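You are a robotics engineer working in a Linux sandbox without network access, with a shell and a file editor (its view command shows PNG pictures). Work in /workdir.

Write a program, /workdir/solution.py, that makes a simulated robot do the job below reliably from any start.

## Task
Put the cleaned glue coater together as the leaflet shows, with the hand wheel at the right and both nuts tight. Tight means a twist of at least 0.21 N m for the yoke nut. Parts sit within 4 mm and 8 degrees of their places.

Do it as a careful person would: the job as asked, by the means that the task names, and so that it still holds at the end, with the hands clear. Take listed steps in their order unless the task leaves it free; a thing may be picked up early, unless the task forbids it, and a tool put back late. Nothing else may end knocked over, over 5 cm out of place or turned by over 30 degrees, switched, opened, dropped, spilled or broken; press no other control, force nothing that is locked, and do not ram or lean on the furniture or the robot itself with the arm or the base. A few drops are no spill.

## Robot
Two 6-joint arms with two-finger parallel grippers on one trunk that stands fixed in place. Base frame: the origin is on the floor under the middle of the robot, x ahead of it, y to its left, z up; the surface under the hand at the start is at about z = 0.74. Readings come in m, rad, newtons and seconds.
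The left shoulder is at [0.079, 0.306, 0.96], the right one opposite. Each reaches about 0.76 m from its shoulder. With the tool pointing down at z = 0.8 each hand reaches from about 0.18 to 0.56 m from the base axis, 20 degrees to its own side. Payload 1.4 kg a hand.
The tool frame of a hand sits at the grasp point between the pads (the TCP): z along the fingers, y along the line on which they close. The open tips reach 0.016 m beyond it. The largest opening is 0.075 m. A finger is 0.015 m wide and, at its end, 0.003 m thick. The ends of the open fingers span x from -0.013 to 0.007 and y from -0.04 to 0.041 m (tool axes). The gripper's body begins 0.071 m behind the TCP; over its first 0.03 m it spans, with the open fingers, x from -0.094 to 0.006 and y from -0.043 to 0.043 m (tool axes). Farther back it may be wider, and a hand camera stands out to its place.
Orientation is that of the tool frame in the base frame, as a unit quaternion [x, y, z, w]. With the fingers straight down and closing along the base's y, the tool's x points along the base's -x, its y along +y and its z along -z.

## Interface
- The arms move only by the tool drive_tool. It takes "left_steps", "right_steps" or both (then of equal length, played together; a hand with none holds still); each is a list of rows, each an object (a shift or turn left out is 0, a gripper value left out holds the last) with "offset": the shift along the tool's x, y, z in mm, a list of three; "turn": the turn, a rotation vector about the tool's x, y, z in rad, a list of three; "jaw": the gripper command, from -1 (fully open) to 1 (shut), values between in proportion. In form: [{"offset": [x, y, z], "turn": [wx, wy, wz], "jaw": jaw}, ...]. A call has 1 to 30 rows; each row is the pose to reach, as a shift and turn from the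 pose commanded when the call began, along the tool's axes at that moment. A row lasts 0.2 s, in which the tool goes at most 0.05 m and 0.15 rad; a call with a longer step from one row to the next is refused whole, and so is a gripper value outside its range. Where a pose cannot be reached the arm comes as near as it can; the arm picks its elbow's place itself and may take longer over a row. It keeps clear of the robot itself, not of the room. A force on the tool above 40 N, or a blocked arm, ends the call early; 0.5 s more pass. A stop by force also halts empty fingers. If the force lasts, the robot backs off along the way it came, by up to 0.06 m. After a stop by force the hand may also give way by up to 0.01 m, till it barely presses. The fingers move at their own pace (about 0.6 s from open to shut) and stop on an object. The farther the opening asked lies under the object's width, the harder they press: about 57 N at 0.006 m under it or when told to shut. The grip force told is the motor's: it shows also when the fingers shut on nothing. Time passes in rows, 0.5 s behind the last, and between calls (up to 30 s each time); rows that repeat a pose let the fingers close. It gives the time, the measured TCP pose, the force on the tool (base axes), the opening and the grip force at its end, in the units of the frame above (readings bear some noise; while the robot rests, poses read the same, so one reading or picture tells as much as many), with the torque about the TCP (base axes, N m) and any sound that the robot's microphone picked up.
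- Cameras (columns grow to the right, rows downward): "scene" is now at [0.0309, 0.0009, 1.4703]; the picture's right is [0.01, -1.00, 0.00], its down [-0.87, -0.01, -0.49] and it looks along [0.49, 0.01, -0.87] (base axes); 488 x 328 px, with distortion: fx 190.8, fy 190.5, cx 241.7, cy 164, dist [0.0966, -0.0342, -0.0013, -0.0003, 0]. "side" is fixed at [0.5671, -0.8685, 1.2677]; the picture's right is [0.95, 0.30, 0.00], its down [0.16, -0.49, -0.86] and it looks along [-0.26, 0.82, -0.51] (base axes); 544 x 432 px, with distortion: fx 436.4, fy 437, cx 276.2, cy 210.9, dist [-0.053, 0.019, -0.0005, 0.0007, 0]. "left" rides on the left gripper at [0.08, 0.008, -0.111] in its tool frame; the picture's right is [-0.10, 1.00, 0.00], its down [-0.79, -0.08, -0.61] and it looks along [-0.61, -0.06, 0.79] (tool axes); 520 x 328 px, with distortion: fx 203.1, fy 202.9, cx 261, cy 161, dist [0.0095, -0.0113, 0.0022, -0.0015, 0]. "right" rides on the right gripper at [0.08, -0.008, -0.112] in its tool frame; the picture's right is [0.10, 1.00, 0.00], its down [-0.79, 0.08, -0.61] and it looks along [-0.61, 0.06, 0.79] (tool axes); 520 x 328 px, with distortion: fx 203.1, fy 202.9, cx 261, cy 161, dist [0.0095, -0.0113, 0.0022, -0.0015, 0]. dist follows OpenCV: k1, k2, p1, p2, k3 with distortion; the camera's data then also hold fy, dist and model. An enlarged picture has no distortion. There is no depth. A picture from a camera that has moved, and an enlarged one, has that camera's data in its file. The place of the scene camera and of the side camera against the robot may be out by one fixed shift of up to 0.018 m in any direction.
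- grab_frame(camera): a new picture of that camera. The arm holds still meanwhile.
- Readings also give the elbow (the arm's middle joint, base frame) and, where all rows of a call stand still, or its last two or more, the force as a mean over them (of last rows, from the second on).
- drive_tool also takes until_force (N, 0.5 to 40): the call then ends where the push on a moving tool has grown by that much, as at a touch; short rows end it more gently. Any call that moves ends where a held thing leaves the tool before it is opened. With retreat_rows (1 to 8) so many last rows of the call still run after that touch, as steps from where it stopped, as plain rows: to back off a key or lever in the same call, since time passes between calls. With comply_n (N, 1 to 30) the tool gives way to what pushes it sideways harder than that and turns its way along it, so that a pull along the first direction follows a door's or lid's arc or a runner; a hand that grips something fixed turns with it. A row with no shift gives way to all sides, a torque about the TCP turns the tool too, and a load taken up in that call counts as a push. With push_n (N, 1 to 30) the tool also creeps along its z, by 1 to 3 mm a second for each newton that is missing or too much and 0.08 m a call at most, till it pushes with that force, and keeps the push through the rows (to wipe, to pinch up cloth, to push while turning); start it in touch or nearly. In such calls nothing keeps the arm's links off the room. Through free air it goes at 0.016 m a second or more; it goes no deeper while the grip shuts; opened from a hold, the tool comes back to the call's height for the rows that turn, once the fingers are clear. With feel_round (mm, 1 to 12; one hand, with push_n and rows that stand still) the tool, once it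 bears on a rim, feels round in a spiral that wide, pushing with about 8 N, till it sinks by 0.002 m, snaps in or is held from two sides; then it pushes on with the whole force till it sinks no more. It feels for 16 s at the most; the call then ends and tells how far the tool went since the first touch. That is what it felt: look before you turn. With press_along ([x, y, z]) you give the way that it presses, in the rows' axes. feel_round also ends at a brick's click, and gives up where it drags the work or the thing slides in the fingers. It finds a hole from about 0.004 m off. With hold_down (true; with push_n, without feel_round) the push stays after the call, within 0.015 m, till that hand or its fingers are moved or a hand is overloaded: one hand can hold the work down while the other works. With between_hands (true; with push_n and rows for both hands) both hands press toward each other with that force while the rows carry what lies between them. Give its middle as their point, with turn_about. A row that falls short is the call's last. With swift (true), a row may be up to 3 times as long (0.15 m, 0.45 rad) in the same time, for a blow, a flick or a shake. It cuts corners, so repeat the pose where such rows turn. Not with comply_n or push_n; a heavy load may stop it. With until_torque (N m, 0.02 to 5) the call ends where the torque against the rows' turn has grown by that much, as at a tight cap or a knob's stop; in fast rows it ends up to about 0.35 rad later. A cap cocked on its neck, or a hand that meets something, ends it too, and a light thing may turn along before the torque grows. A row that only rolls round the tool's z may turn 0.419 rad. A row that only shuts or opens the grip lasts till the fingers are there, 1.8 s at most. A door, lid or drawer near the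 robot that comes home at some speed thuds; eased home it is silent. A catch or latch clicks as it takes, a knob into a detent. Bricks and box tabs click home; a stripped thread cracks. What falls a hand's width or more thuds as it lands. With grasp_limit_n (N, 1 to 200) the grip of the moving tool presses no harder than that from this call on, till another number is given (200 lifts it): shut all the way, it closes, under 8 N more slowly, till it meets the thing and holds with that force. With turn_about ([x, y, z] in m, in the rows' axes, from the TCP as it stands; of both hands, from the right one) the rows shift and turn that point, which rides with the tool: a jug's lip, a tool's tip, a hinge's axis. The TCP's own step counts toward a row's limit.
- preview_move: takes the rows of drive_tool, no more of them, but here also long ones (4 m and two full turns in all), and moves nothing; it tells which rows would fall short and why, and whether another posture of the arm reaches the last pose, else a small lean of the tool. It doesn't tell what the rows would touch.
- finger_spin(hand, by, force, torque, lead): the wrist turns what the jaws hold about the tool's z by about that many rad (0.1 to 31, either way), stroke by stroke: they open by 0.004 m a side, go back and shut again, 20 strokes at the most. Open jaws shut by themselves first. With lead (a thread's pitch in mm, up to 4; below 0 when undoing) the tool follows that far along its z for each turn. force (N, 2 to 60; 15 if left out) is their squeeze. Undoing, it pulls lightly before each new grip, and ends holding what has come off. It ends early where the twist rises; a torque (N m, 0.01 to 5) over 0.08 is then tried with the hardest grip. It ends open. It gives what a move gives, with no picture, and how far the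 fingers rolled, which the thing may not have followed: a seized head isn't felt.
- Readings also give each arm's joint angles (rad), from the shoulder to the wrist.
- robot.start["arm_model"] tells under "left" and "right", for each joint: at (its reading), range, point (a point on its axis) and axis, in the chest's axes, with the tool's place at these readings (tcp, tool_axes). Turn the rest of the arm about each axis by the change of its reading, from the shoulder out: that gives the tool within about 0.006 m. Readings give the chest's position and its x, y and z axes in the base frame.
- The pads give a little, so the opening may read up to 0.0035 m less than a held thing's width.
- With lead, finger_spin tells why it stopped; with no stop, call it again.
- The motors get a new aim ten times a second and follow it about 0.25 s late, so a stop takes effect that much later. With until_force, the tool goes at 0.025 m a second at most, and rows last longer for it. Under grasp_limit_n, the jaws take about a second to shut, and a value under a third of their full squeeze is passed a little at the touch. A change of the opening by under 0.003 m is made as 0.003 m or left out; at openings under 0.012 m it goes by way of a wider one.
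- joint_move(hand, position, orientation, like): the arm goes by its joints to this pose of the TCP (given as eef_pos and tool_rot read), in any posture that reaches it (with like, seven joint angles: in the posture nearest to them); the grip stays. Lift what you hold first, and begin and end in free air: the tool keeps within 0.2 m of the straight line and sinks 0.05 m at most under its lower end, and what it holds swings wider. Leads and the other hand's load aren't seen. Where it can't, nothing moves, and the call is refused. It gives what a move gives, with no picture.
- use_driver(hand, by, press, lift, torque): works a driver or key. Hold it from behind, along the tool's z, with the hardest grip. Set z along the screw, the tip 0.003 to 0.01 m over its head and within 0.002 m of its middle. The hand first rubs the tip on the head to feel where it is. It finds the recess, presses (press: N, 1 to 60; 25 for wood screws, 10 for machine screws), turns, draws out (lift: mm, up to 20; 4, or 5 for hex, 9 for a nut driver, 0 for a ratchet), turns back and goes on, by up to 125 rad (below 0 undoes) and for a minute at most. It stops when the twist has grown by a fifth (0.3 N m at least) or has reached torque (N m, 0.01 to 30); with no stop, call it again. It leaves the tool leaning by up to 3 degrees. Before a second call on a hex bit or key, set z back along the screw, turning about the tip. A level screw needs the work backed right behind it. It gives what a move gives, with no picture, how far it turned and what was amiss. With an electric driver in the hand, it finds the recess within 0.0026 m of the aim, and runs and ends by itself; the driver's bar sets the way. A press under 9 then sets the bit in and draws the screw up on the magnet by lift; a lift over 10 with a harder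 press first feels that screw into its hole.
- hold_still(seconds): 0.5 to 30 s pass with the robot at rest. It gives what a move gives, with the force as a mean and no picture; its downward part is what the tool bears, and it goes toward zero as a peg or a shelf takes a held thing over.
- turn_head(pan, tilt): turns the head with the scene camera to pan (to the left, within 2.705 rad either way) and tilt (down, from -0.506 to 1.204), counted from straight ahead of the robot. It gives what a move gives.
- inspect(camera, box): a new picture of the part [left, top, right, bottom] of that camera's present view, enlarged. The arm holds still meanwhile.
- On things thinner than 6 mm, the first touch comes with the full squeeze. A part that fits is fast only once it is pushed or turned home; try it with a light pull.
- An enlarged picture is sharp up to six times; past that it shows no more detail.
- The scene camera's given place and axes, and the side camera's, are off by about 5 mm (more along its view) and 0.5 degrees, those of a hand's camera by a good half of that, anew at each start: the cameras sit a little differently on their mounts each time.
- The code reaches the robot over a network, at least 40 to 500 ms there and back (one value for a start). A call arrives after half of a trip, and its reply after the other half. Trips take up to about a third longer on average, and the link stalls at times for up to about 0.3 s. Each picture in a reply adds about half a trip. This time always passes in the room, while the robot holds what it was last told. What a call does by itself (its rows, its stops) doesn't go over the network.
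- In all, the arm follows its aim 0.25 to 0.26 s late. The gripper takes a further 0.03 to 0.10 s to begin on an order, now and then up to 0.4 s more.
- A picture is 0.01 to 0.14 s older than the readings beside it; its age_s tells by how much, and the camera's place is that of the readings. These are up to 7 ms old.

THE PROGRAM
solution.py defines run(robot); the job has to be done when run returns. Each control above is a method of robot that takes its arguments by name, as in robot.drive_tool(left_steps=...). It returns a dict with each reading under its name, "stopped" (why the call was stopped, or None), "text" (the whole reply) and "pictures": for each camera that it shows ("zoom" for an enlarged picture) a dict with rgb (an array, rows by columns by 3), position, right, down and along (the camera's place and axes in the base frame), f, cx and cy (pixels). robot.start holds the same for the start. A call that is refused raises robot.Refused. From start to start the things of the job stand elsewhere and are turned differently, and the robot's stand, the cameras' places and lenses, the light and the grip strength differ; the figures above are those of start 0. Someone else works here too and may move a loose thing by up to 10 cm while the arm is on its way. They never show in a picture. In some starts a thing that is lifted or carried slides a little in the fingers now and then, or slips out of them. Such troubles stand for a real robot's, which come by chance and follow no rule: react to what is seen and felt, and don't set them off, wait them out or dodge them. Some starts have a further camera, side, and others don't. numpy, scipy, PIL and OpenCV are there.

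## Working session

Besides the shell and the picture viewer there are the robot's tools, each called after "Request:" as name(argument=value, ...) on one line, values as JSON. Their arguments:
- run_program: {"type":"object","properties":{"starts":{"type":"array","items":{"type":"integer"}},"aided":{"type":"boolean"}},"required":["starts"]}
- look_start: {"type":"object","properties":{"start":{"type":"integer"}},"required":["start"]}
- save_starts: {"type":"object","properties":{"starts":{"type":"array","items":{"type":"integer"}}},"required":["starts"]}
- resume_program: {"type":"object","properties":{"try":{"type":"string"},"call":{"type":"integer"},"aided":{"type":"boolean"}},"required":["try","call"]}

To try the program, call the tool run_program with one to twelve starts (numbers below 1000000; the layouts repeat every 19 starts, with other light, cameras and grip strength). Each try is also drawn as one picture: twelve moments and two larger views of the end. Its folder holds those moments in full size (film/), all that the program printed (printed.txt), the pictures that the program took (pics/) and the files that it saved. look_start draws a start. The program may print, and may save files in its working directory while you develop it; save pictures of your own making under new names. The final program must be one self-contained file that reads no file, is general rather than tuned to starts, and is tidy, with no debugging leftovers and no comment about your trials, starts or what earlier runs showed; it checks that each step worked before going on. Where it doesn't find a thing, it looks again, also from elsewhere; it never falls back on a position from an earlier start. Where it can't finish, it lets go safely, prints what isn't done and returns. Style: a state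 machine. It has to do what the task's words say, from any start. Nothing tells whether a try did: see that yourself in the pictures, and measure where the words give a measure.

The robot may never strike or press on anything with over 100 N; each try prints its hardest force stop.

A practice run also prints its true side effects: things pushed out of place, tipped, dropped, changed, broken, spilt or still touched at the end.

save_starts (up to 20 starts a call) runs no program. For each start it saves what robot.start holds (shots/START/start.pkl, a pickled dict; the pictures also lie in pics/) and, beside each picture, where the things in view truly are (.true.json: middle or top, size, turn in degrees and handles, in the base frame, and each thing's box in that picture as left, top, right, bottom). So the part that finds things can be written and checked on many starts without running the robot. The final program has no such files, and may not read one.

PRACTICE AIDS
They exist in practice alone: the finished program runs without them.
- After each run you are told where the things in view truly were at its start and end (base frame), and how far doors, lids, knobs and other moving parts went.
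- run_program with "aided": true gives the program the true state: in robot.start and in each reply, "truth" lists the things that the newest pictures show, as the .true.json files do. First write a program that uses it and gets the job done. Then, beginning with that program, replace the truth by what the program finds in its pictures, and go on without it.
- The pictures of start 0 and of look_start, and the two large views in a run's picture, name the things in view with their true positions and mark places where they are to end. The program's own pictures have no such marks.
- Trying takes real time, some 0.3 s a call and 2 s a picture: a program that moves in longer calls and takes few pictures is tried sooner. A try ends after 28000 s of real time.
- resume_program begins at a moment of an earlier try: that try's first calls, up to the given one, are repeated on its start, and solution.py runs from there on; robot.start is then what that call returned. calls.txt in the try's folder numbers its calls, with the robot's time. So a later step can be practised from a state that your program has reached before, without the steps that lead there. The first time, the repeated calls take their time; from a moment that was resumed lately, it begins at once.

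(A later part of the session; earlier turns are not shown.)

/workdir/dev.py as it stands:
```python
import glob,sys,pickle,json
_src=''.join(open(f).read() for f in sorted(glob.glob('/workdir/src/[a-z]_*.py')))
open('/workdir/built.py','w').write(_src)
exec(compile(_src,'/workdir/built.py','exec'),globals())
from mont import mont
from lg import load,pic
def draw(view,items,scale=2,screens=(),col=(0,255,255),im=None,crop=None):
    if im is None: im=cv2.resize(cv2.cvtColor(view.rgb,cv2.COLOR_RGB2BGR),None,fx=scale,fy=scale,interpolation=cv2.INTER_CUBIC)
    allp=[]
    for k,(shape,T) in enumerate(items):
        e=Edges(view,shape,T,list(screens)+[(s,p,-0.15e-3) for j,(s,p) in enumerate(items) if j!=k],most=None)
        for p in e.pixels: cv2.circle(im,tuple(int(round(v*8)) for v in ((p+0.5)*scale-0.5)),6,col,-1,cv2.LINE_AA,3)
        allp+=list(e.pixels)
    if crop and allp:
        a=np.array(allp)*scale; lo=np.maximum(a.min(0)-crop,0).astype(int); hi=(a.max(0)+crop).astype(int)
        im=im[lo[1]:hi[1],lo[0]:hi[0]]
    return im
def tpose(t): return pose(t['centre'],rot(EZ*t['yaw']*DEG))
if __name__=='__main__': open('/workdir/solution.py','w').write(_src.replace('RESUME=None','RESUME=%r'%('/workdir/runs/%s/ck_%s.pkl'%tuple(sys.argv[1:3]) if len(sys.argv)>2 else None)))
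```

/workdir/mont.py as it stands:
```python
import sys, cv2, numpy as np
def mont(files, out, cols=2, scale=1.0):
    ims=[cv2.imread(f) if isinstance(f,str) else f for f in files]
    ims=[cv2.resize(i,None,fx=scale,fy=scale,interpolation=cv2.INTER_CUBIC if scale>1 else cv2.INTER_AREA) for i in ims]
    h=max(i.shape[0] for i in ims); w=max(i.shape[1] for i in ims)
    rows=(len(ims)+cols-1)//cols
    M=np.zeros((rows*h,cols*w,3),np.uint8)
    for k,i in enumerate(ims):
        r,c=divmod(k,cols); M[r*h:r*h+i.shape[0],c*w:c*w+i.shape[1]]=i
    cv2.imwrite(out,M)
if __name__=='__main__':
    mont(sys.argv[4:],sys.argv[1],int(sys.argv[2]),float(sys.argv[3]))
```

```bash
cd /workdir; cat src/g_measure.py src/x_dev.py; OMP_NUM_THREADS=1 python3 dev.py
```

```text
# ---------------------------------------------------------------- measuring with a hand's camera

ALONE = np.eye(4)


def extent(shape, T):
    """The corners of the box round a placed shape."""
    return apply(T, box(*np.c_[shape.low, shape.high].ravel()))


def slid(view, shape, guesses, span, screens, grain=None):
    """Each guess and where it matches best up to span m sideways, the best first; and how fine that is."""
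    scale = view.f / norm(view.eye - guesses[0][:3, 3])
    grain = max(grain or min(shape.radius / 22, 2 * MM), 1 / scale)
    outlines = view.outlines(round(scale * grain * 2) / 2)
    matches = [(*outlines.best(view, shape, T, span, screens), T) for T in guesses]
    return [match[1:] for match in sorted(matches, key=lambda m: -m[0])], grain


def locate(view, shape, guesses, span, spread, screens=(), grain=None, tried=3):
    """The best fit of a shape that lies up to span m sideways from one of the guessed poses."""
    matches, grain = slid(view, shape, guesses, span, screens, grain)
    return max((fit([view], [(shape, ALONE)], T, spread, 3 * grain, screens) for T, _ in matches[:tried]),
               key=lambda f: f.score)


def grounded(bench, kind, T, eye):
    """The pose, moved along the ray from an eye, in which a part touches the table or a mat."""
    ray = unit(T[:3, 3] - eye)
    for share in (1, 1, 0.5):
        T = shifted(T, ray * share * bench.height_of(kind, T) / max(-ray[2], 0.2))
    return T


def identify(view, bench, kind, place, span, screens, tried=6):
    """The best fit of a part that lies in any stance, also on the edge of a mat, near a place."""
    around = place + np.c_[ring(min(kind.shape.radius + 0.3 * span, 0.06), 16), np.zeros(16)]
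    rise, leans = (bench.ground(around) - TABLE_Z) / MAT_HEIGHT, [np.eye(3)]
    if 0 < rise.sum() < 16 and not kind.raised:
        across = np.cross(unit(rise @ (around - place)), EZ)
        leans += [rot(across * share * min(MAT_HEIGHT / kind.shape.radius, 0.55)) for share in (0.45, 0.9)]
    guesses = [grounded(bench, kind, pose(place, lean) @ stance, view.eye)
               for lean, stance in itertools.product(leans, kind.stances)]
    matches, grain = slid(view, kind.shape, guesses, span, screens)
    tilt = min(0.1 * (1 if len(leans) > 1 else 0.3), 2 * MM / kind.shape.radius)
    known = prior((5 * MM, 5 * MM, 1.5 * MM), (tilt, tilt, 8 * DEG))
    starts = [grounded(bench, kind, pose(T[:3, 3], guess[:3, :3]), view.eye) for T, guess in matches[:tried]]
    return max((fit([view], [(kind.shape, ALONE)], T, known, 3 * grain, screens) for T in starts),
               key=lambda f: f.score)


def finger_shift(sights):
    """How far fingers, seen at several openings, stand from where the camera's stated place has them."""
    def settle(shift):
        for reach in np.array([2, 1.3, 0.9, 0.7, 0.7]) * MM:
            information, pull, score = np.eye(3) / (2.5 * MM) ** 2, -shift / (2.5 * MM) ** 2, 0.0
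            for (view, gap), s in itertools.product(sights, SIDES):
                wide = reach * view.f / 0.14
                edges = Edges(view, FINGER_ENDS[s], pose(shift + s * gap / 2 * EY), most=None)
                offsets, firm = edges.search(view, wide)
                firm = firm / (1 + (2 * offsets / wide) ** 2) ** 2
                offset = np.take_along_axis(offsets, firm.argmax(1)[:, None], 1)[:, 0]
                near_tip = FINGER_ENDS[s].points[edges.index, 2] > -33 * MM
                weight, slopes = edges.weight / 12 * firm.max(1) * edges.outline * near_tip, edges.rate
                information, pull = information + slopes.T * weight @ slopes, pull + slopes.T * weight @ offset
                score += weight.sum()
            shift = shift + np.linalg.solve(information, pull)
        return score, shift

    down = sights[0][0].T[:3, 1]
    starts = [(a * EY + b * down) * 2.2 * MM for a in range(-3, 4) for b in range(-2, 3, 2)]
    return max(map(settle, starts), key=lambda found: found[0])[1]


def find_mount(arm):
    """Measures where the camera sits on the gripper, by the outline of the fingers."""
    sights = []
    for opening in (20 * MM, 55 * MM):
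        arm.set_jaws(opening)
        tips = box(-30, 6, -opening / MM / 2 - 8, opening / MM / 2 + 8, -20, 16) * MM
        view = arm.look(apply(arm.tool, tips), 5 * MM)
        view.T, view.screens = arm.read_mount, []
        sights.append((view, opening))
    arm.mount = shifted(arm.read_mount, -finger_shift(sights))


def at_tool(spread, frame, tool):
    """The covariance of a tool pose that is known from a sight of the frame."""
    carry = np.eye(6)
    carry[:3, 3:] = np.cross(tool[:3, 3] - frame[:3, 3], np.eye(3))
    return carry @ (spread + np.diag(np.r_[[0.3 * MM] * 3, [0.08 * DEG] * 3] ** 2)) @ carry.T


def lookouts(arm, bench, count=160):
    """Safe postures of all sorts from which the hand's camera sees the whole frame."""
    random = np.random.default_rng(0)
    corners = extent(FRAME.shape, bench.frame.T)
    tree, middle = cKDTree(bench.cloud()[::4]), corners.mean(0)
    postures = []
    for q in random.uniform((-0.7, -0.2, 0.8, -0.2, 0.9, -1.8), (1.2, 1.1, 2.5, 1.45, 2.25, 1.8), (12000, 6)):
        tool = arm.linkage.read_tool(q)
        if not (0.84 < tool[2, 3] < 1.04 and 0.22 < tool[0, 3] < middle[0] and tool[2, 2] < -0.55
                and -0.45 < arm.linkage.side * tool[1, 3] < 0.1):
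            continue
        arm.camera.T = tool @ arm.mount
        body = gripper_corners(tool[None], WIDEST)[0]
        if (0.18 < norm(arm.camera.eye - middle) < 0.46 and body[:, 2].min() > TABLE_Z + 0.1
                and arm.camera.within(arm.camera.project(corners)[0], 0).mean() > 0.8
                and tree.query(body)[0].min() > 0.07
                and not PALM_SCREEN.hides(apply(inv(tool), middle[None]), arm.mount[:3, 3], 0.01)[0]):
            postures.append(q)
        if len(postures) == count:
            break
    return postures


def calibrate(arm, bench, sights=7):
    """Learns an arm's errors from sights of the frame out of the most telling postures."""
    frame, linkage = bench.frame.T, arm.linkage
    linkage.error, linkage.sightings = 0 * linkage.error, []
    postures = lookouts(arm, bench)
    gains = []
    for q in postures:
        slopes, tool = linkage.sensitivity(q), linkage.tool(q)
        gains.append(slopes.T @ np.linalg.solve(at_tool(np.diag([3e-7] * 3 + [3e-6] * 3), frame, tool), slopes))
    known = np.eye(len(linkage.error))
    for _ in range(min(sights + 6, len(postures))):
        seen = len(linkage.sightings)
        worth = np.linalg.slogdet(known + np.array(gains))[1]
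        if seen < 2:
            worth += 300 * np.minimum([linkage.tool(q)[2, 3] for q in postures], 0.98)
        q, gain = postures.pop(worth.argmax()), gains.pop(worth.argmax())
        try:
            arm.follow(arm.route(bench, q, 25 * MM if seen > 1 else 60 * MM))
        except NoWay:
            continue
        if arm.mount is arm.read_mount:
            find_mount(arm)
            arm.set_jaws(WIDEST)
        span = (0.055, 0.035, 0.025, 0.015)[min(seen, 3)]
        view = arm.look(extent(FRAME.shape, frame), span / 2)
        middle = apply(frame, 0.06 * EZ)
        ray = unit(middle - view.eye)
        guesses = [shifted(about(middle, rot(ray * roll * span * 0.8)) @ frame, ray * far * span * 0.35)
                   for roll in range(-2, 3) for far in (-1, 0, 1)]
        found = locate(view, FRAME.shape, guesses, span, prior(0.03, 0.1))
        found = max(found, fit([view], [(FRAME.shape, ALONE)], found.T, prior(0.03, 0.1), 10 * MM), key=lambda f: f.score)
        note("calibrate", arm.hand, seen, found.share, mm(step_between(frame, found.T)))
        if found.share > 0.42:
            tool = frame @ inv(found.T) @ arm.tool
            linkage.learn(arm.q, tool, at_tool(np.linalg.inv(found.information), frame, tool))
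            known += gain
        if len(linkage.sightings) == sights:
            return
    if len(linkage.sightings) < 4:
        raise Trouble(f"the {arm.hand} hand's camera does not find the frame")


def screens_near(bench, thing):
    """The known things near a thing, which may hide it."""
    near = [t for t in bench.things if t is not thing
            and norm(t.place - thing.place) < t.kind.shape.radius + thing.kind.shape.radius + 0.05]
    return [(t.kind.shape, t.T, 0.8 * MM) for t in near]


def sight_frame(arm, bench, views, spread):
    """Corrects the arm's pose and its views by where the frame shows; tells whether it showed."""
    views.append(arm.look(extent(FRAME.shape, bench.frame.T), 0))
    T, screens, fits = bench.frame.T, screens_near(bench, bench.frame), []
    bodies = [body for body in bench.assembly() if body[0] in (FRAME.shape, YOKE.shape)]
    screens = [s for s in screens if all(s[0] is not shape for shape, _ in bodies)]
    for wide in (spread, 3.5 * MM, 6 * MM):
        fits.append(fit(views, bodies, T, prior(wide, wide / 0.25), 3 * wide, screens))
        if fits[-1].share > 0.56:
            break
    found = max(fits, key=lambda f: f.score)
    note("frame", found.share, mm(step_between(T, found.T)))
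    if found.share < 0.43:
        return False
    motion = T @ inv(found.T)
    arm.linkage.drift = motion @ arm.linkage.drift
    for view in views:
        view.carry(motion)
    return True


def find_frame(arm, bench):
    """Measures the frame anew after it has been moved."""
    for attempt in range(3):
        view = arm.look(extent(FRAME.shape, bench.frame.T), 15 * MM)
        guesses = [bench.frame.T @ turn(EZ, a * 3 * DEG) for a in range(-3, 4)]
        found = locate(view, FRAME.shape, guesses, 25 * MM, prior((0.02, 0.02, 0.004), (0.01, 0.01, 0.1)),
                       screens_near(bench, bench.frame))
        note("find frame", found.share, mm(step_between(bench.frame.T, found.T)))
        if found.share > 0.45:
            return bench.move_frame(found.T)
        for q in lookouts(arm, bench, attempt + 1)[-1:]:
            arm.follow(arm.route(bench, q))
    raise Lost("the frame is not found")


def measure_loose(arm, bench, thing):
    """The pose of the thing in front of the open fingers."""
    kind, screens, known = thing.kind, screens_near(bench, thing), prior(4 * MM, 3 * DEG)
    views, bodies = [arm.look(extent(kind.shape, thing.T), 12 * MM)], [(kind.shape, ALONE)]
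    if kind is not FRAME and bench.in_frame(thing.T) and sight_frame(arm, bench, views, 2 * MM):
        found = fit(views[:1], bodies, thing.T, prior(1 * MM, 1.5 * DEG), 3 * MM, screens)
    else:
        found = max(locate(views[0], kind.shape, [thing.T], 12 * MM, known, screens),
                    fit(views[:1], bodies, thing.T, known, 8 * MM, screens), key=lambda f: f.score)
        if found.share < 0.52 and kind is not FRAME:
            other = recognise([arm.look(extent(kind.shape, thing.T), 35 * MM)], bench, thing, 35 * MM)
            found = other if other.share > found.share + 0.1 else found
    note("take", kind.name, found.share, mm(step_between(thing.T, found.T)))
    if found.share < 0.38:
        raise Lost(f"the {kind.name} is not where it was")
    return kind.nearest(found.T, thing.T)


def measure_grip(arm, bench, view, spread):
    """Fits the held part between the fingers, where it may have slid; tells whether it showed."""
    held, tool = arm.held, arm.tool
    held.T, shape, screens = arm.load, held.kind.shape, screens_near(bench, held)

    def loose(by):
        return prior((by, 0.4 * MM, by), (1.2 * DEG, by / 0.025, 1.2 * DEG), tool)

    found = fit([view], [(shape, ALONE)], held.T, loose(spread), 3 * spread, screens)
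    if found.share < 0.62:
        slid = [tool @ turn(EY, a * 7 * DEG) @ arm.grip for a in range(-3, 4)]
        other = locate(view, shape, slid, 8 * MM, loose(3 * MM), screens)
        if other.share > found.share + 0.06 and abs((inv(tool) @ other.T - arm.grip)[1, 3]) < 2 * MM:
            found = other
    note("grip", found.share, found.expected, mm(step_between(arm.grip, inv(tool) @ found.T)))
    if found.share > 0.4 and found.found > 150:
        arm.grip, held.T = inv(tool) @ found.T, found.T
    return found.share > 0.3


def find_in_seat(arm, bench, thing, seat):
    """Where a part that was let go in its seat shows from two or three sides, or None."""
    shape, frame = thing.kind.shape, bench.frame.T
    thing.T = frame @ seat.home(inv(frame) @ thing.T)
    guesses = [shifted(thing.T, h * EZ) for h in np.arange(0, seat.mouth + 8 * MM, 5 * MM)]
    views, best, screens = [], None, screens_near(bench, thing)
    for _ in tour(arm, bench, thing, 5):
        pair = [arm.look(extent(shape, thing.T), 10 * MM)]
        if not sight_frame(arm, bench, pair, 2 * MM):
            continue
        views.append(pair[0])
        if len(views) > 1:
            known = prior(3 * MM, 4 * DEG)
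            best = fit(views, [(shape, ALONE)], thing.T, known, 6 * MM, screens)
            if best.share < 0.6:
                views.append(pair[1])
                starts = [locate(view, shape, guesses, 4 * MM, known, screens).T for view in (views[0], *pair)]
                best = max([best] + [fit(views, [(shape, ALONE)], T, known, 3 * MM, screens) for T in starts],
                           key=lambda f: f.share * (f.found > 100))
            note("CHECK", thing.kind.name, best.share, best.expected, mm(step_between(inv(frame) @ thing.T, inv(frame) @ best.T)), seat.off(inv(frame) @ best.T))
            if len(views) > 3 or best.share > 0.45 and seat.off(inv(frame) @ best.T) < 1:
                break
    return best.T if best and best.share > 0.4 else None


def recognise(views, bench, thing, span):
    """The best fit of a loose part that may lie in another stance, up to span m from where it was."""
    kind, screens = thing.kind, screens_near(bench, thing)
    starts = [identify(view, bench, kind, thing.place, span, screens).T for view in views] + [thing.T]
    found = max((fit(views, [(kind.shape, ALONE)], T, prior(4 * MM, 3 * DEG), 6 * MM, screens) for T in starts),
                key=lambda f: f.score if f.found > 100 else -np.inf)
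    note("recognise", kind.name, found.share, found.found, mm(step_between(thing.T, kind.nearest(found.T, thing.T))))
    return found


def tour(arm, bench, thing, count):
    """Takes the hand's camera to one vantage on a thing after the other."""
    for tool in itertools.islice(vantages(arm, bench, thing), count):
        try:
            arm.travel(bench, tool)
        except NoWay:
            continue
        yield


def vantages(arm, bench, thing):
    """Safe tool poses from which the hand's camera sees a thing, the best first and then unlike ones."""
    axes = np.array([rot(EZ * bearing) @ rot(EY * (np.pi - tilt)) @ rot(EZ * roll)
                     for bearing in np.arange(-120, 121, 30) * DEG for tilt in np.arange(5, 70, 15) * DEG
                     for roll in np.arange(-90, 91, 30) * DEG])
    tools = np.concatenate([backed(np.array([pose(thing.place, R) for R in axes]), d) for d in (0.08, 0.13, 0.2)])
    tools = tools[arm.linkage.slack(arm.linkage.joints(tools)) > 0.12]
    if len(tools):
        apart, above = bench.clearance(arm.linkage, tools, WIDEST, bench.cloud())
        tools = tools[np.minimum(apart, above) > 0.023]
    eyes = (tools @ arm.mount)[:, :3, 3]
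    points = thing.cloud[::max(1, len(thing.cloud) // 40)]
    others = [(shape, inv(T)) for shape, T, _ in screens_near(bench, thing)]
    merit = -2 * np.linalg.norm(eyes - thing.place, axis=1)
    for k, eye in enumerate(eyes):
        hidden = [shape.hides(apply(back, points), apply(back, eye)) for shape, back in others]
        merit[k] -= np.mean(np.any(hidden, axis=0))
    ways = unit(eyes - thing.place)
    while np.isfinite(merit).any():
        best = merit.argmax()
        merit[ways @ ways[best] > np.cos(20 * DEG)] = -np.inf
        merit -= 0.6 * np.maximum(ways @ ways[best], 0.4)
        yield tools[best]


import re, pickle, sys, time, traceback
np.set_printoptions(precision=3, suppress=True, linewidth=200)
KINDS={'coater frame':FRAME,'glue trough':TROUGH,'feed table':FEED,'steel roller':STEEL,'rubber roller':RUBBER,'yoke':YOKE,'lower bearing':LOWER,'middle bearing':MIDDLE,'upper bearing':UPPER,'spring sleeve':SLEEVE,'yoke nut':NUT}
def mm(s): return np.r_[s[:3]*1000,s[3:]/DEG].round(1)
LOG={'n':0,'f':None,'truth':{}, 'trace':[]}
def note(*a):
    if LOG['f'] is None: return
    print(LOG['n'],*[round(float(x),2) if isinstance(x,(float,np.floating)) else x for x in a],file=LOG['f'],flush=True)
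class Spy:
    def __init__(s,r): s.r=r; s.start=r.start; s.Refused=r.Refused
    def __getattr__(s,name):
        def call(**kw):
            r=getattr(s.r,name)(**kw); LOG['n']+=1
            if 'truth' in r and r.get('pictures'): LOG['last']=r['truth']
            LOG['trace'].append((name,kw,{k:v for k,v in r.items() if k!='pictures'}))
            if r.get('stopped'): note('STOPPED',r['stopped'])
            for l in r['text'].split('\n'):
                if not re.match(r'(clock|left.|right.|chest|head pan|taken|truth|stopped)|.*f, cx and cy',l) or 'out of reach' in l: note('TEXT',l[:200])
            return r
        return call
LOG['fits']=[]; LOG['follow']=[]; LOG['jpg']={}
_fit=fit
def fit(views,bodies,T,known=None,reach=3*MM,screens=(),anchor=None,most=500):
    r=_fit(views,bodies,T,known,reach,screens,anchor,most)
    if LOG['f'] is not None:
        names={id(k.shape):n for n,k in KINDS.items()}
        for v in views:
            if not hasattr(v,'key'):
                v.key=len(LOG['jpg']); LOG['jpg'][v.key]=(LOG['n'],cv2.imencode('.jpg',v.rgb,[cv2.IMWRITE_JPEG_QUALITY,96])[1],v.f,v.centre,v.T)
        sc={id(FINGER_SCREENS[1]):'f1',id(FINGER_SCREENS[-1]):'f-1',id(PALM_SCREEN):'palm',**names}
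        for v in views: LOG['jpg'][v.key]=LOG['jpg'][v.key][:4]+(v.T,[(sc.get(id(s)),p,w) for s,p,w in v.screens])
        LOG['fits'].append((LOG['n'],[v.key for v in views],[(names.get(id(s)),p) for s,p in bodies],T,r.T,r.share,r.score,[(sc.get(id(s)),p,w) for s,p,w in screens],known))
    return r
_follow=Arm.follow
def follow(self,path,push=None):
    q0=self.q.copy(); lag=self.lag.copy(); n=LOG['n']
    _follow(self,path,push); free=push is None
    LOG['follow'].append((n,self.hand,q0,np.array(path),self.aim,self.q.copy(),lag,self.held.kind.name if self.held else None,self._yielding(self.q,NO_PUSH),free,push))
Arm.follow=follow
def dump(): pickle.dump({k:LOG[k] for k in('trace','fits','follow','jpg')},open('trace.pkl','wb'))
def tp(t):
    k=KINDS[t['name']]; T=pose(t['centre'],rot(EZ*t['yaw']*DEG)); c=(k.shape.low+k.shape.high)/2
    return k,T@pose(-c+(1.5e-3*EZ+0*c if 0 else 0)) if k is not FRAME else T@pose((0,0.0178,-0.074))
_map=map_bench
def map_bench(view,frame):
    if LOG['f'] not in (None,sys.stdout): pickle.dump((view.rgb,view.f,view.centre,view.T,LOG.get('last')),open('pano.pkl','wb'))
    return _map(view,frame)
def truth_note(job):
    robot=job.head.robot; robot.grab_frame(camera='side' if 'side' in robot.start['pictures'] else 'scene'); fr=[t for t in LOG['last'] if t['name']=='coater frame']
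    F=tp(fr[0])[1] if fr else job.bench.frame.T
    for t in LOG['last']:
        if job.thing and KINDS.get(t['name']) is job.thing.kind:
            p=apply(inv(F),np.array(t['centre']))
            if t['name']=='coater frame': note('   TRUE',F[:3,3],t['yaw'],t['tilt'],'believed',job.bench.frame.place,yaw_of(job.bench.frame.T)/DEG)
            elif LOG.get('state') is State.RAKE: note('   TRUE',t['name'],t['centre'],t['tilt'])
            elif abs(p[0])<0.13 and abs(p[1])<0.1: note('   TRUE',t['name'],(p*1000).round(0),(t['yaw']-yaw_of(F)/DEG+180)%360-180,t['tilt'])
class Pk(pickle.Pickler):
    def persistent_id(s,o):
        if isinstance(o,Kind): return [n for n,k in KINDS.items() if k is o][0]
        if isinstance(o,Spy): return 'robot'
        if isinstance(o,View): return None
    def reducer_override(s,o):
        if type(o).__module__==Job.__module__ and not isinstance(o,(type,Kind,enum.Enum)) and hasattr(o,'__dict__') and not callable(o):
            d={k:v for k,v in o.__dict__.items() if k not in('scores','checked','grips','cloud','_tones','rgb')}
            return (__import__('types').SimpleNamespace,(),{**d,'_cls':type(o).__name__})
        return NotImplemented
def revive(o,seen):
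    if id(o) in seen: return seen[id(o)]
    if type(o).__name__=='SimpleNamespace':
        n=seen[id(o)]=object.__new__(globals()[o._cls])
        for k,v in o.__dict__.items():
            if k!='_cls': setattr(n,k,revive(v,seen))
        return n
    if isinstance(o,list):
        n=seen[id(o)]=[]; n+=[revive(v,seen) for v in o]; return n
    return o
def thaw(path,robot):
    class Un(pickle.Unpickler):
        def persistent_load(s,p): return robot if p=='robot' else KINDS[p]
    job,state,n=Un(open(path,'rb')).load()
    job=revive(job,{})
    for a,b in zip(sum(job.steps,[]),sum(leaflet_steps(),[])):
        a.__dict__.update({k:v for k,v in b.__dict__.items() if k not in('thing','tries')})
    job.bench.mats=[m[0] if isinstance(m,tuple) else m for m in job.bench.mats]
    for l in job.linkages: l.__dict__.setdefault('drift',np.eye(4))
    for k,v in Job.DEFAULTS.items(): job.__dict__.setdefault(k,v)
    return job,State[state],n
def checkpoint(job,state):
    if LOG.get('state') in(State.CHECK,State.PULL,State.RAKE) and 'last' in LOG: truth_note(job)
    LOG['state']=state; note('STATE',state.name)
    Pk(open(f'ck_{LOG["n"]}.pkl','wb')).dump((job,state.name,LOG['n']))
Job.DEFAULTS={}
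RESUME=None
def run(robot):
    LOG['f']=open('notes.txt','w'); robot=Spy(robot)
    try:
        if RESUME:
            job,state,LOG['n']=thaw(RESUME,robot)
        else: job,state=Job(robot),State.SURVEY
        job.run(state)
    except Exception: note(traceback.format_exc()); print('crash')
    dump()
```

Request:
run_program(starts=[11,18,1,4,21,27], aided=true)

```text
start 11: the program ran to its end; ended at 2588 s after 1365 calls; force stops 0; side effects: none; picture: runs/025_start11/film.png
truly, at the start (base frame, m): coater frame middle [0.499, 0.113, 0.814], turned -1.0 degrees; glue trough middle [0.324, 0.551, 0.757], turned 3.0 degrees; feed table middle [0.301, 0.294, 0.773], turned 98.0 degrees; steel roller middle [0.43, 0.382, 0.777], turned -90.0 degrees; rubber roller middle [0.51, 0.393, 0.777], turned -90.0 degrees; yoke middle [0.584, 0.383, 0.761], turned -90.0 degrees; lower bearing middle [0.3, -0.164, 0.757], turned -178.0 degrees; middle bearing middle [0.588, -0.322, 0.77], turned 36.0 degrees; upper bearing middle [0.396, -0.348, 0.759], turned 128.0 degrees; spring sleeve middle [0.289, -0.075, 0.759], turned -49.0 degrees; lower bearing middle [0.439, -0.076, 0.757], turned -44.0 degrees; middle bearing middle [0.331, -0.331, 0.77], turned -35.0 degrees; upper bearing middle [0.419, -0.253, 0.761], turned -153.0 degrees; spring sleeve middle [0.475, -0.231, 0.759], turned -135.0 degrees; yoke nut middle [0.705, -0.155, 0.748], turned 88.0 degrees; yoke nut middle [0.538, -0.195, 0.757], turned 30.0 degrees
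truly, at the end (base frame, m): coater frame middle [0.394, 0.066, 0.814], turned 1.0 degrees; glue trough middle [0.394, 0.085, 0.765], turned 1.0 degrees; feed table middle [0.395, 0.029, 0.778], turned 1.0 degrees; steel roller middle [0.406, 0.084, 0.784], turned 2.0 degrees; rubber roller middle [0.393, 0.084, 0.825], turned -178.0 degrees; yoke middle [0.394, 0.083, 0.867], turned -179.0 degrees; lower bearing middle [0.316, 0.082, 0.776], turned -178.0 degrees; middle bearing middle [0.472, 0.086, 0.805], turned -178.0 degrees; upper bearing middle [0.471, 0.086, 0.838], turned -178.0 degrees; spring sleeve middle [0.316, 0.083, 0.851], turned -15.0 degrees; lower bearing middle [0.472, 0.086, 0.776], turned 2.0 degrees; middle bearing middle [0.316, 0.082, 0.805], turned 2.0 degrees; upper bearing middle [0.316, 0.082, 0.838], turned 2.0 degrees; spring sleeve middle [0.471, 0.085, 0.851], turned -19.0 degrees; yoke nut middle [0.471, 0.108, 0.879], turned 111.0 degrees; yoke nut middle [0.316, 0.06, 0.879], turned -167.0 degrees
fit: something is in the right arm's way
fit: the sleeve does not go in
The glue coater is together and both nuts are tight.

start 18: the program ran to its end; ended at 2504 s after 1336 calls; force stops 1, the hardest at 40 N; side effects: none; picture: runs/025_start18/film.png
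truly, at the start (base frame, m): coater frame middle [0.556, 0.047, 0.814], turned -99.0 degrees; glue trough middle [0.371, 0.407, 0.76], turned 38.0 degrees; feed table middle [0.371, 0.203, 0.773], turned -100.0 degrees; steel roller middle [0.476, 0.354, 0.777], turned -90.0 degrees; rubber roller middle [0.556, 0.365, 0.777], turned -90.0 degrees; yoke middle [0.63, 0.355, 0.761], turned -90.0 degrees; lower bearing middle [0.517, -0.394, 0.755], turned -128.0 degrees; middle bearing middle [0.473, -0.202, 0.77], turned -174.0 degrees; upper bearing middle [0.368, -0.175, 0.761], turned -98.0 degrees; spring sleeve middle [0.339, -0.399, 0.75], turned -92.0 degrees; lower bearing middle [0.534, -0.098, 0.757], turned -82.0 degrees; middle bearing middle [0.43, -0.201, 0.77], turned -146.0 degrees; upper bearing middle [0.492, -0.251, 0.761], turned 147.0 degrees; spring sleeve middle [0.507, -0.298, 0.759], turned -138.0 degrees; yoke nut middle [0.601, -0.232, 0.757], turned 117.0 degrees; yoke nut middle [0.611, -0.356, 0.757], turned -125.0 degrees
truly, at the end (base frame, m): coater frame middle [0.408, 0.06, 0.814], turned -98.0 degrees; glue trough middle [0.427, 0.058, 0.765], turned -98.0 degrees; feed table middle [0.384, 0.284, 0.773], turned 0.0 degrees; steel roller middle [0.425, 0.048, 0.784], turned -98.0 degrees; rubber roller middle [0.426, 0.057, 0.825], turned 82.0 degrees; yoke middle [0.534, 0.064, 0.744], turned -100.0 degrees; middle bearing middle [0.437, 0.135, 0.805], turned 82.0 degrees; upper bearing middle [0.437, 0.135, 0.838], turned 82.0 degrees; spring sleeve middle [0.416, -0.02, 0.851], turned 174.0 degrees; lower bearing middle [0.437, 0.135, 0.776], turned -98.0 degrees; middle bearing middle [0.416, -0.02, 0.805], turned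 -98.0 degrees; upper bearing middle [0.416, -0.02, 0.838], turned 82.0 degrees; spring sleeve middle [0.437, 0.135, 0.851], turned -35.0 degrees; yoke nut middle [0.601, -0.232, 0.757], turned 117.0 degrees; yoke nut middle [0.611, -0.356, 0.757], turned -125.0 degrees
check: the lower bearing does not show in its seat
check: the lower bearing does not show in its seat
fit: the right arm was stopped: stopped in row 3 (right hand): the force on the tool passed its limit at 40 N (the readings are from after the stop); the commanded pose is now the measured one
fit: the right arm finds no free way
fit: the sleeve does not go in
fit: the yoke does not go in
recover: there is no place to set the yoke down
recover: there is no place to set the yoke down
recover: there is no place to set the yoke down
recover: there is no place to set the yoke down
recover: there is no place to set the yoke down
recover: there is no place to set the yoke down
recover: there is no place to set the yoke down
recover: there is no place to set the yoke down
recover: there is no place to set the yoke down
recover: there is no place to set the yoke down
recover: there is no place to set the yoke down
recover: there is no place to set the yoke down
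recover: there is no place to set the yoke down
recover: there is no place to set the yoke down
recover: there is no place to set the yoke down
recover: there is no place to set the yoke down
recover: there is no place to set the yoke down
Not done: yoke, nut, nut, feed table

start 1: the program ran to its end; ended at 539 s after 322 calls; force stops 0; side effects: none; picture: runs/025_start1/film.png
truly, at the start (base frame, m): coater frame middle [0.485, 0.103, 0.814], turned -90.0 degrees; glue trough middle [0.308, 0.561, 0.76], turned 125.0 degrees; feed table middle [0.318, 0.332, 0.773], turned -179.0 degrees; steel roller middle [0.426, 0.404, 0.777], turned -90.0 degrees; rubber roller middle [0.506, 0.415, 0.777], turned -90.0 degrees; yoke middle [0.58, 0.405, 0.761], turned -90.0 degrees; lower bearing middle [0.317, -0.335, 0.757], turned 0.0 degrees; middle bearing middle [0.329, -0.285, 0.77], turned -101.0 degrees; upper bearing middle [0.316, -0.21, 0.761], turned -119.0 degrees; spring sleeve middle [0.487, -0.346, 0.759], turned 164.0 degrees; lower bearing middle [0.424, -0.083, 0.757], turned 20.0 degrees; middle bearing middle [0.387, -0.323, 0.77], turned -173.0 degrees; upper bearing middle [0.426, -0.225, 0.761], turned -113.0 degrees; spring sleeve middle [0.467, -0.287, 0.759], turned 23.0 degrees; yoke nut middle [0.779, -0.187, 0.748], turned -57.0 degrees; yoke nut middle [0.575, -0.252, 0.757], turned 157.0 degrees
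truly, at the end (base frame, m): coater frame middle [0.485, 0.103, 0.814], turned -90.0 degrees; glue trough middle [0.308, 0.561, 0.76], turned 125.0 degrees; feed table middle [0.318, 0.332, 0.773], turned -179.0 degrees; steel roller middle [0.426, 0.404, 0.777], turned -90.0 degrees; rubber roller middle [0.506, 0.415, 0.777], turned -90.0 degrees; yoke middle [0.58, 0.405, 0.761], turned -90.0 degrees; lower bearing middle [0.317, -0.335, 0.757], turned 0.0 degrees; middle bearing middle [0.329, -0.285, 0.77], turned -101.0 degrees; upper bearing middle [0.316, -0.21, 0.761], turned -119.0 degrees; spring sleeve middle [0.487, -0.346, 0.759], turned 164.0 degrees; lower bearing middle [0.424, -0.083, 0.757], turned 20.0 degrees; middle bearing middle [0.387, -0.323, 0.77], turned -173.0 degrees; upper bearing middle [0.426, -0.225, 0.761], turned -113.0 degrees; spring sleeve middle [0.467, -0.287, 0.759], turned 23.0 degrees; yoke nut middle [0.779, -0.187, 0.748], turned -57.0 degrees; yoke nut middle [0.575, -0.252, 0.757], turned 157.0 degrees
take: the middle bearing is not where it was
take: the middle bearing is not where it was
take: the middle bearing is not where it was
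take: the middle bearing is not where it was
take: the middle bearing is not where it was
take: the middle bearing is not where it was
take: the middle bearing is not where it was
take: the middle bearing is not where it was
take: the middle bearing is not where it was
take: the middle bearing is not where it was
take: the middle bearing is not where it was
take: the middle bearing is not where it was
take: the middle bearing is not where it was
take: the middle bearing is not where it was
take: the middle bearing is not where it was
Not done: trough, lower bearing, lower bearing, steel roller, middle bearing, middle bearing, rubber roller, upper bearing, upper bearing, sleeve, sleeve, yoke, nut, nut, feed table

start 4: the program ran to its end; ended at 1893 s after 1030 calls; force stops 0; side effects: none; picture: runs/025_start4/film.png
truly, at the start (base frame, m): coater frame middle [0.477, 0.113, 0.814], turned 121.0 degrees; glue trough middle [0.312, 0.54, 0.76], turned -111.0 degrees; feed table middle [0.306, 0.324, 0.773], turned -139.0 degrees; steel roller middle [0.426, 0.404, 0.777], turned -90.0 degrees; rubber roller middle [0.506, 0.415, 0.777], turned -90.0 degrees; yoke middle [0.58, 0.405, 0.761], turned -90.0 degrees; lower bearing middle [0.359, -0.144, 0.757], turned -159.0 degrees; middle bearing middle [0.304, -0.31, 0.77], turned 28.0 degrees; upper bearing middle [0.33, -0.193, 0.761], turned 97.0 degrees; spring sleeve middle [0.428, -0.32, 0.759], turned 76.0 degrees; lower bearing middle [0.46, -0.083, 0.757], turned -132.0 degrees; middle bearing middle [0.392, -0.222, 0.77], turned -179.0 degrees; upper bearing middle [0.527, -0.198, 0.761], turned 16.0 degrees; spring sleeve middle [0.407, -0.275, 0.759], turned 50.0 degrees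; yoke nut middle [0.593, -0.251, 0.757], turned -134.0 degrees; yoke nut middle [0.637, -0.307, 0.752], turned -71.0 degrees
truly, at the end (base frame, m): coater frame middle [0.405, 0.108, 0.814], turned 124.0 degrees; glue trough middle [0.39, 0.098, 0.765], turned 123.0 degrees; feed table middle [0.435, 0.129, 0.778], turned 123.0 degrees; steel roller middle [0.383, 0.108, 0.784], turned 124.0 degrees; rubber roller middle [0.39, 0.099, 0.825], turned 123.0 degrees; yoke middle [0.39, 0.099, 0.867], turned -56.0 degrees; lower bearing middle [0.347, 0.163, 0.776], turned -56.0 degrees; middle bearing middle [0.434, 0.033, 0.805], turned 123.0 degrees; upper bearing middle [0.347, 0.163, 0.838], turned 124.0 degrees; spring sleeve middle [0.346, 0.163, 0.851], turned 19.0 degrees; middle bearing middle [0.347, 0.164, 0.805], turned 123.0 degrees; upper bearing middle [0.433, 0.033, 0.838], turned 123.0 degrees; spring sleeve middle [0.433, 0.033, 0.851], turned -16.0 degrees; yoke nut middle [0.328, 0.151, 0.879], turned -72.0 degrees; yoke nut middle [0.451, 0.045, 0.879], turned -5.0 degrees; roller board middle [0.455, 0.405, 0.76], turned -90.0 degrees
The glue coater is together and both nuts are tight.

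start 21: the program ran to its end; ended at 1260 s after 672 calls; force stops 0; side effects: none; picture: runs/025_start21/film.png
truly, at the start (base frame, m): coater frame middle [0.505, 0.025, 0.814], turned -94.0 degrees; glue trough middle [0.314, 0.438, 0.76], turned -52.0 degrees; feed table middle [0.321, 0.262, 0.773], turned -124.0 degrees; steel roller middle [0.426, 0.304, 0.777], turned -90.0 degrees; rubber roller middle [0.506, 0.315, 0.777], turned -90.0 degrees; yoke middle [0.58, 0.305, 0.761], turned -90.0 degrees; lower bearing middle [0.37, -0.286, 0.757], turned 170.0 degrees; middle bearing middle [0.376, -0.475, 0.756], turned 28.0 degrees; upper bearing middle [0.418, -0.418, 0.761], turned 86.0 degrees; spring sleeve middle [0.359, -0.232, 0.759], turned -166.0 degrees; lower bearing middle [0.454, -0.107, 0.75], turned 114.0 degrees; middle bearing middle [0.424, -0.245, 0.77], turned -76.0 degrees; upper bearing middle [0.46, -0.372, 0.761], turned -10.0 degrees; spring sleeve middle [0.508, -0.273, 0.759], turned -54.0 degrees; yoke nut middle [0.7, -0.329, 0.748], turned 146.0 degrees; yoke nut middle [0.618, -0.379, 0.757], turned 162.0 degrees
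truly, at the end (base frame, m): coater frame middle [0.382, 0.039, 0.814], turned -92.0 degrees; glue trough middle [0.401, 0.039, 0.765], turned 88.0 degrees; feed table middle [0.321, 0.262, 0.773], turned -124.0 degrees; steel roller middle [0.399, 0.025, 0.784], turned -93.0 degrees; rubber roller middle [0.399, 0.036, 0.825], turned 87.0 degrees; yoke middle [0.58, 0.305, 0.761], turned -90.0 degrees; middle bearing middle [0.403, 0.117, 0.805], turned -92.0 degrees; upper bearing middle [0.402, 0.116, 0.838], turned 88.0 degrees; spring sleeve middle [0.396, -0.04, 0.851], turned 78.0 degrees; lower bearing middle [0.403, 0.117, 0.776], turned -92.0 degrees; middle bearing middle [0.396, -0.04, 0.805], turned -93.0 degrees; upper bearing middle [0.396, -0.04, 0.838], turned 87.0 degrees; spring sleeve middle [0.398, 0.167, 0.756], turned 4.0 degrees; yoke nut middle [0.7, -0.329, 0.748], turned 146.0 degrees; yoke nut middle [0.618, -0.379, 0.757], turned 162.0 degrees
take: something is in the right arm's way
take: the lower bearing is not where it was
fit: something is in the right arm's way
recover: there is no place to set the sleeve down
recover: there is no place to set the sleeve down
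recover: there is no place to set the sleeve down
recover: there is no place to set the sleeve down
recover: there is no place to set the sleeve down
recover: there is no place to set the sleeve down
recover: there is no place to set the sleeve down
recover: there is no place to set the sleeve down
recover: there is no place to set the sleeve down
recover: there is no place to set the sleeve down
recover: there is no place to set the sleeve down
recover: there is no place to set the sleeve down
recover: there is no place to set the sleeve down
recover: there is no place to set the sleeve down
recover: there is no place to set the sleeve down
recover: there is no place to set the sleeve down
recover: there is no place to set the sleeve down
Not done: sleeve, yoke, nut, nut, feed table

start 27: the program ran to its end; ended at 2650 s after 1363 calls; force stops 0; side effects: none; picture: runs/025_start27/film.png
truly, at the start (base frame, m): coater frame middle [0.559, -0.006, 0.814], turned 150.0 degrees; glue trough middle [0.43, 0.38, 0.76], turned -90.0 degrees; feed table middle [0.393, 0.189, 0.773], turned 86.0 degrees; steel roller middle [0.526, 0.304, 0.777], turned -90.0 degrees; rubber roller middle [0.606, 0.315, 0.777], turned -90.0 degrees; yoke middle [0.68, 0.305, 0.761], turned -90.0 degrees; lower bearing middle [0.409, -0.183, 0.757], turned -167.0 degrees; middle bearing middle [0.563, -0.468, 0.75], turned -102.0 degrees; upper bearing middle [0.421, -0.383, 0.761], turned 135.0 degrees; spring sleeve middle [0.401, -0.231, 0.759], turned -88.0 degrees; lower bearing middle [0.545, -0.149, 0.757], turned 67.0 degrees; middle bearing middle [0.517, -0.258, 0.77], turned -113.0 degrees; upper bearing middle [0.506, -0.363, 0.761], turned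 174.0 degrees; spring sleeve middle [0.609, -0.312, 0.759], turned 89.0 degrees; yoke nut middle [0.687, -0.215, 0.757], turned -64.0 degrees; yoke nut middle [0.768, -0.301, 0.748], turned -73.0 degrees
truly, at the end (base frame, m): coater frame middle [0.504, -0.182, 0.814], turned 118.0 degrees; glue trough middle [0.488, -0.191, 0.765], turned 118.0 degrees; feed table middle [0.393, 0.189, 0.773], turned 86.0 degrees; steel roller middle [0.483, -0.181, 0.784], turned 118.0 degrees; rubber roller middle [0.487, -0.189, 0.825], turned 118.0 degrees; yoke middle [0.488, -0.191, 0.867], turned 118.0 degrees; lower bearing middle [0.452, -0.122, 0.776], turned 118.0 degrees; middle bearing middle [0.451, -0.121, 0.805], turned 118.0 degrees; upper bearing middle [0.524, -0.259, 0.838], turned 118.0 degrees; lower bearing middle [0.525, -0.26, 0.776], turned 118.0 degrees; middle bearing middle [0.524, -0.259, 0.805], turned -62.0 degrees; upper bearing middle [0.451, -0.121, 0.838], turned -62.0 degrees; spring sleeve middle [0.524, -0.259, 0.851], turned 51.0 degrees; yoke nut middle [0.432, -0.132, 0.879], turned -67.0 degrees; yoke nut middle [0.544, -0.249, 0.88], turned -153.0 degrees
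screw: something is in the right arm's way
screw: something is in the right arm's way
screw: something is in the right arm's way
screw: something is in the right arm's way
screw: something is in the right arm's way
screw: something is in the right arm's way
screw: something is in the right arm's way
screw: something is in the right arm's way
screw: something is in the right arm's way
screw: something is in the right arm's way
screw: the right arm was stopped: stopped in row 1 (right hand): the arm was blocked (hand on something outside); the commanded pose is now the measured one
recover: something is in the right arm's way
search: something is in the right arm's way
screw: something is in the right arm's way
recover: the right arm was stopped: out of reach
recover: something is in the right arm's way
recover: something is in the right arm's way
recover: something is in the right arm's way
finish: something is in the right arm's way
Not done: feed table, tightening a nut, tightening a nut
```

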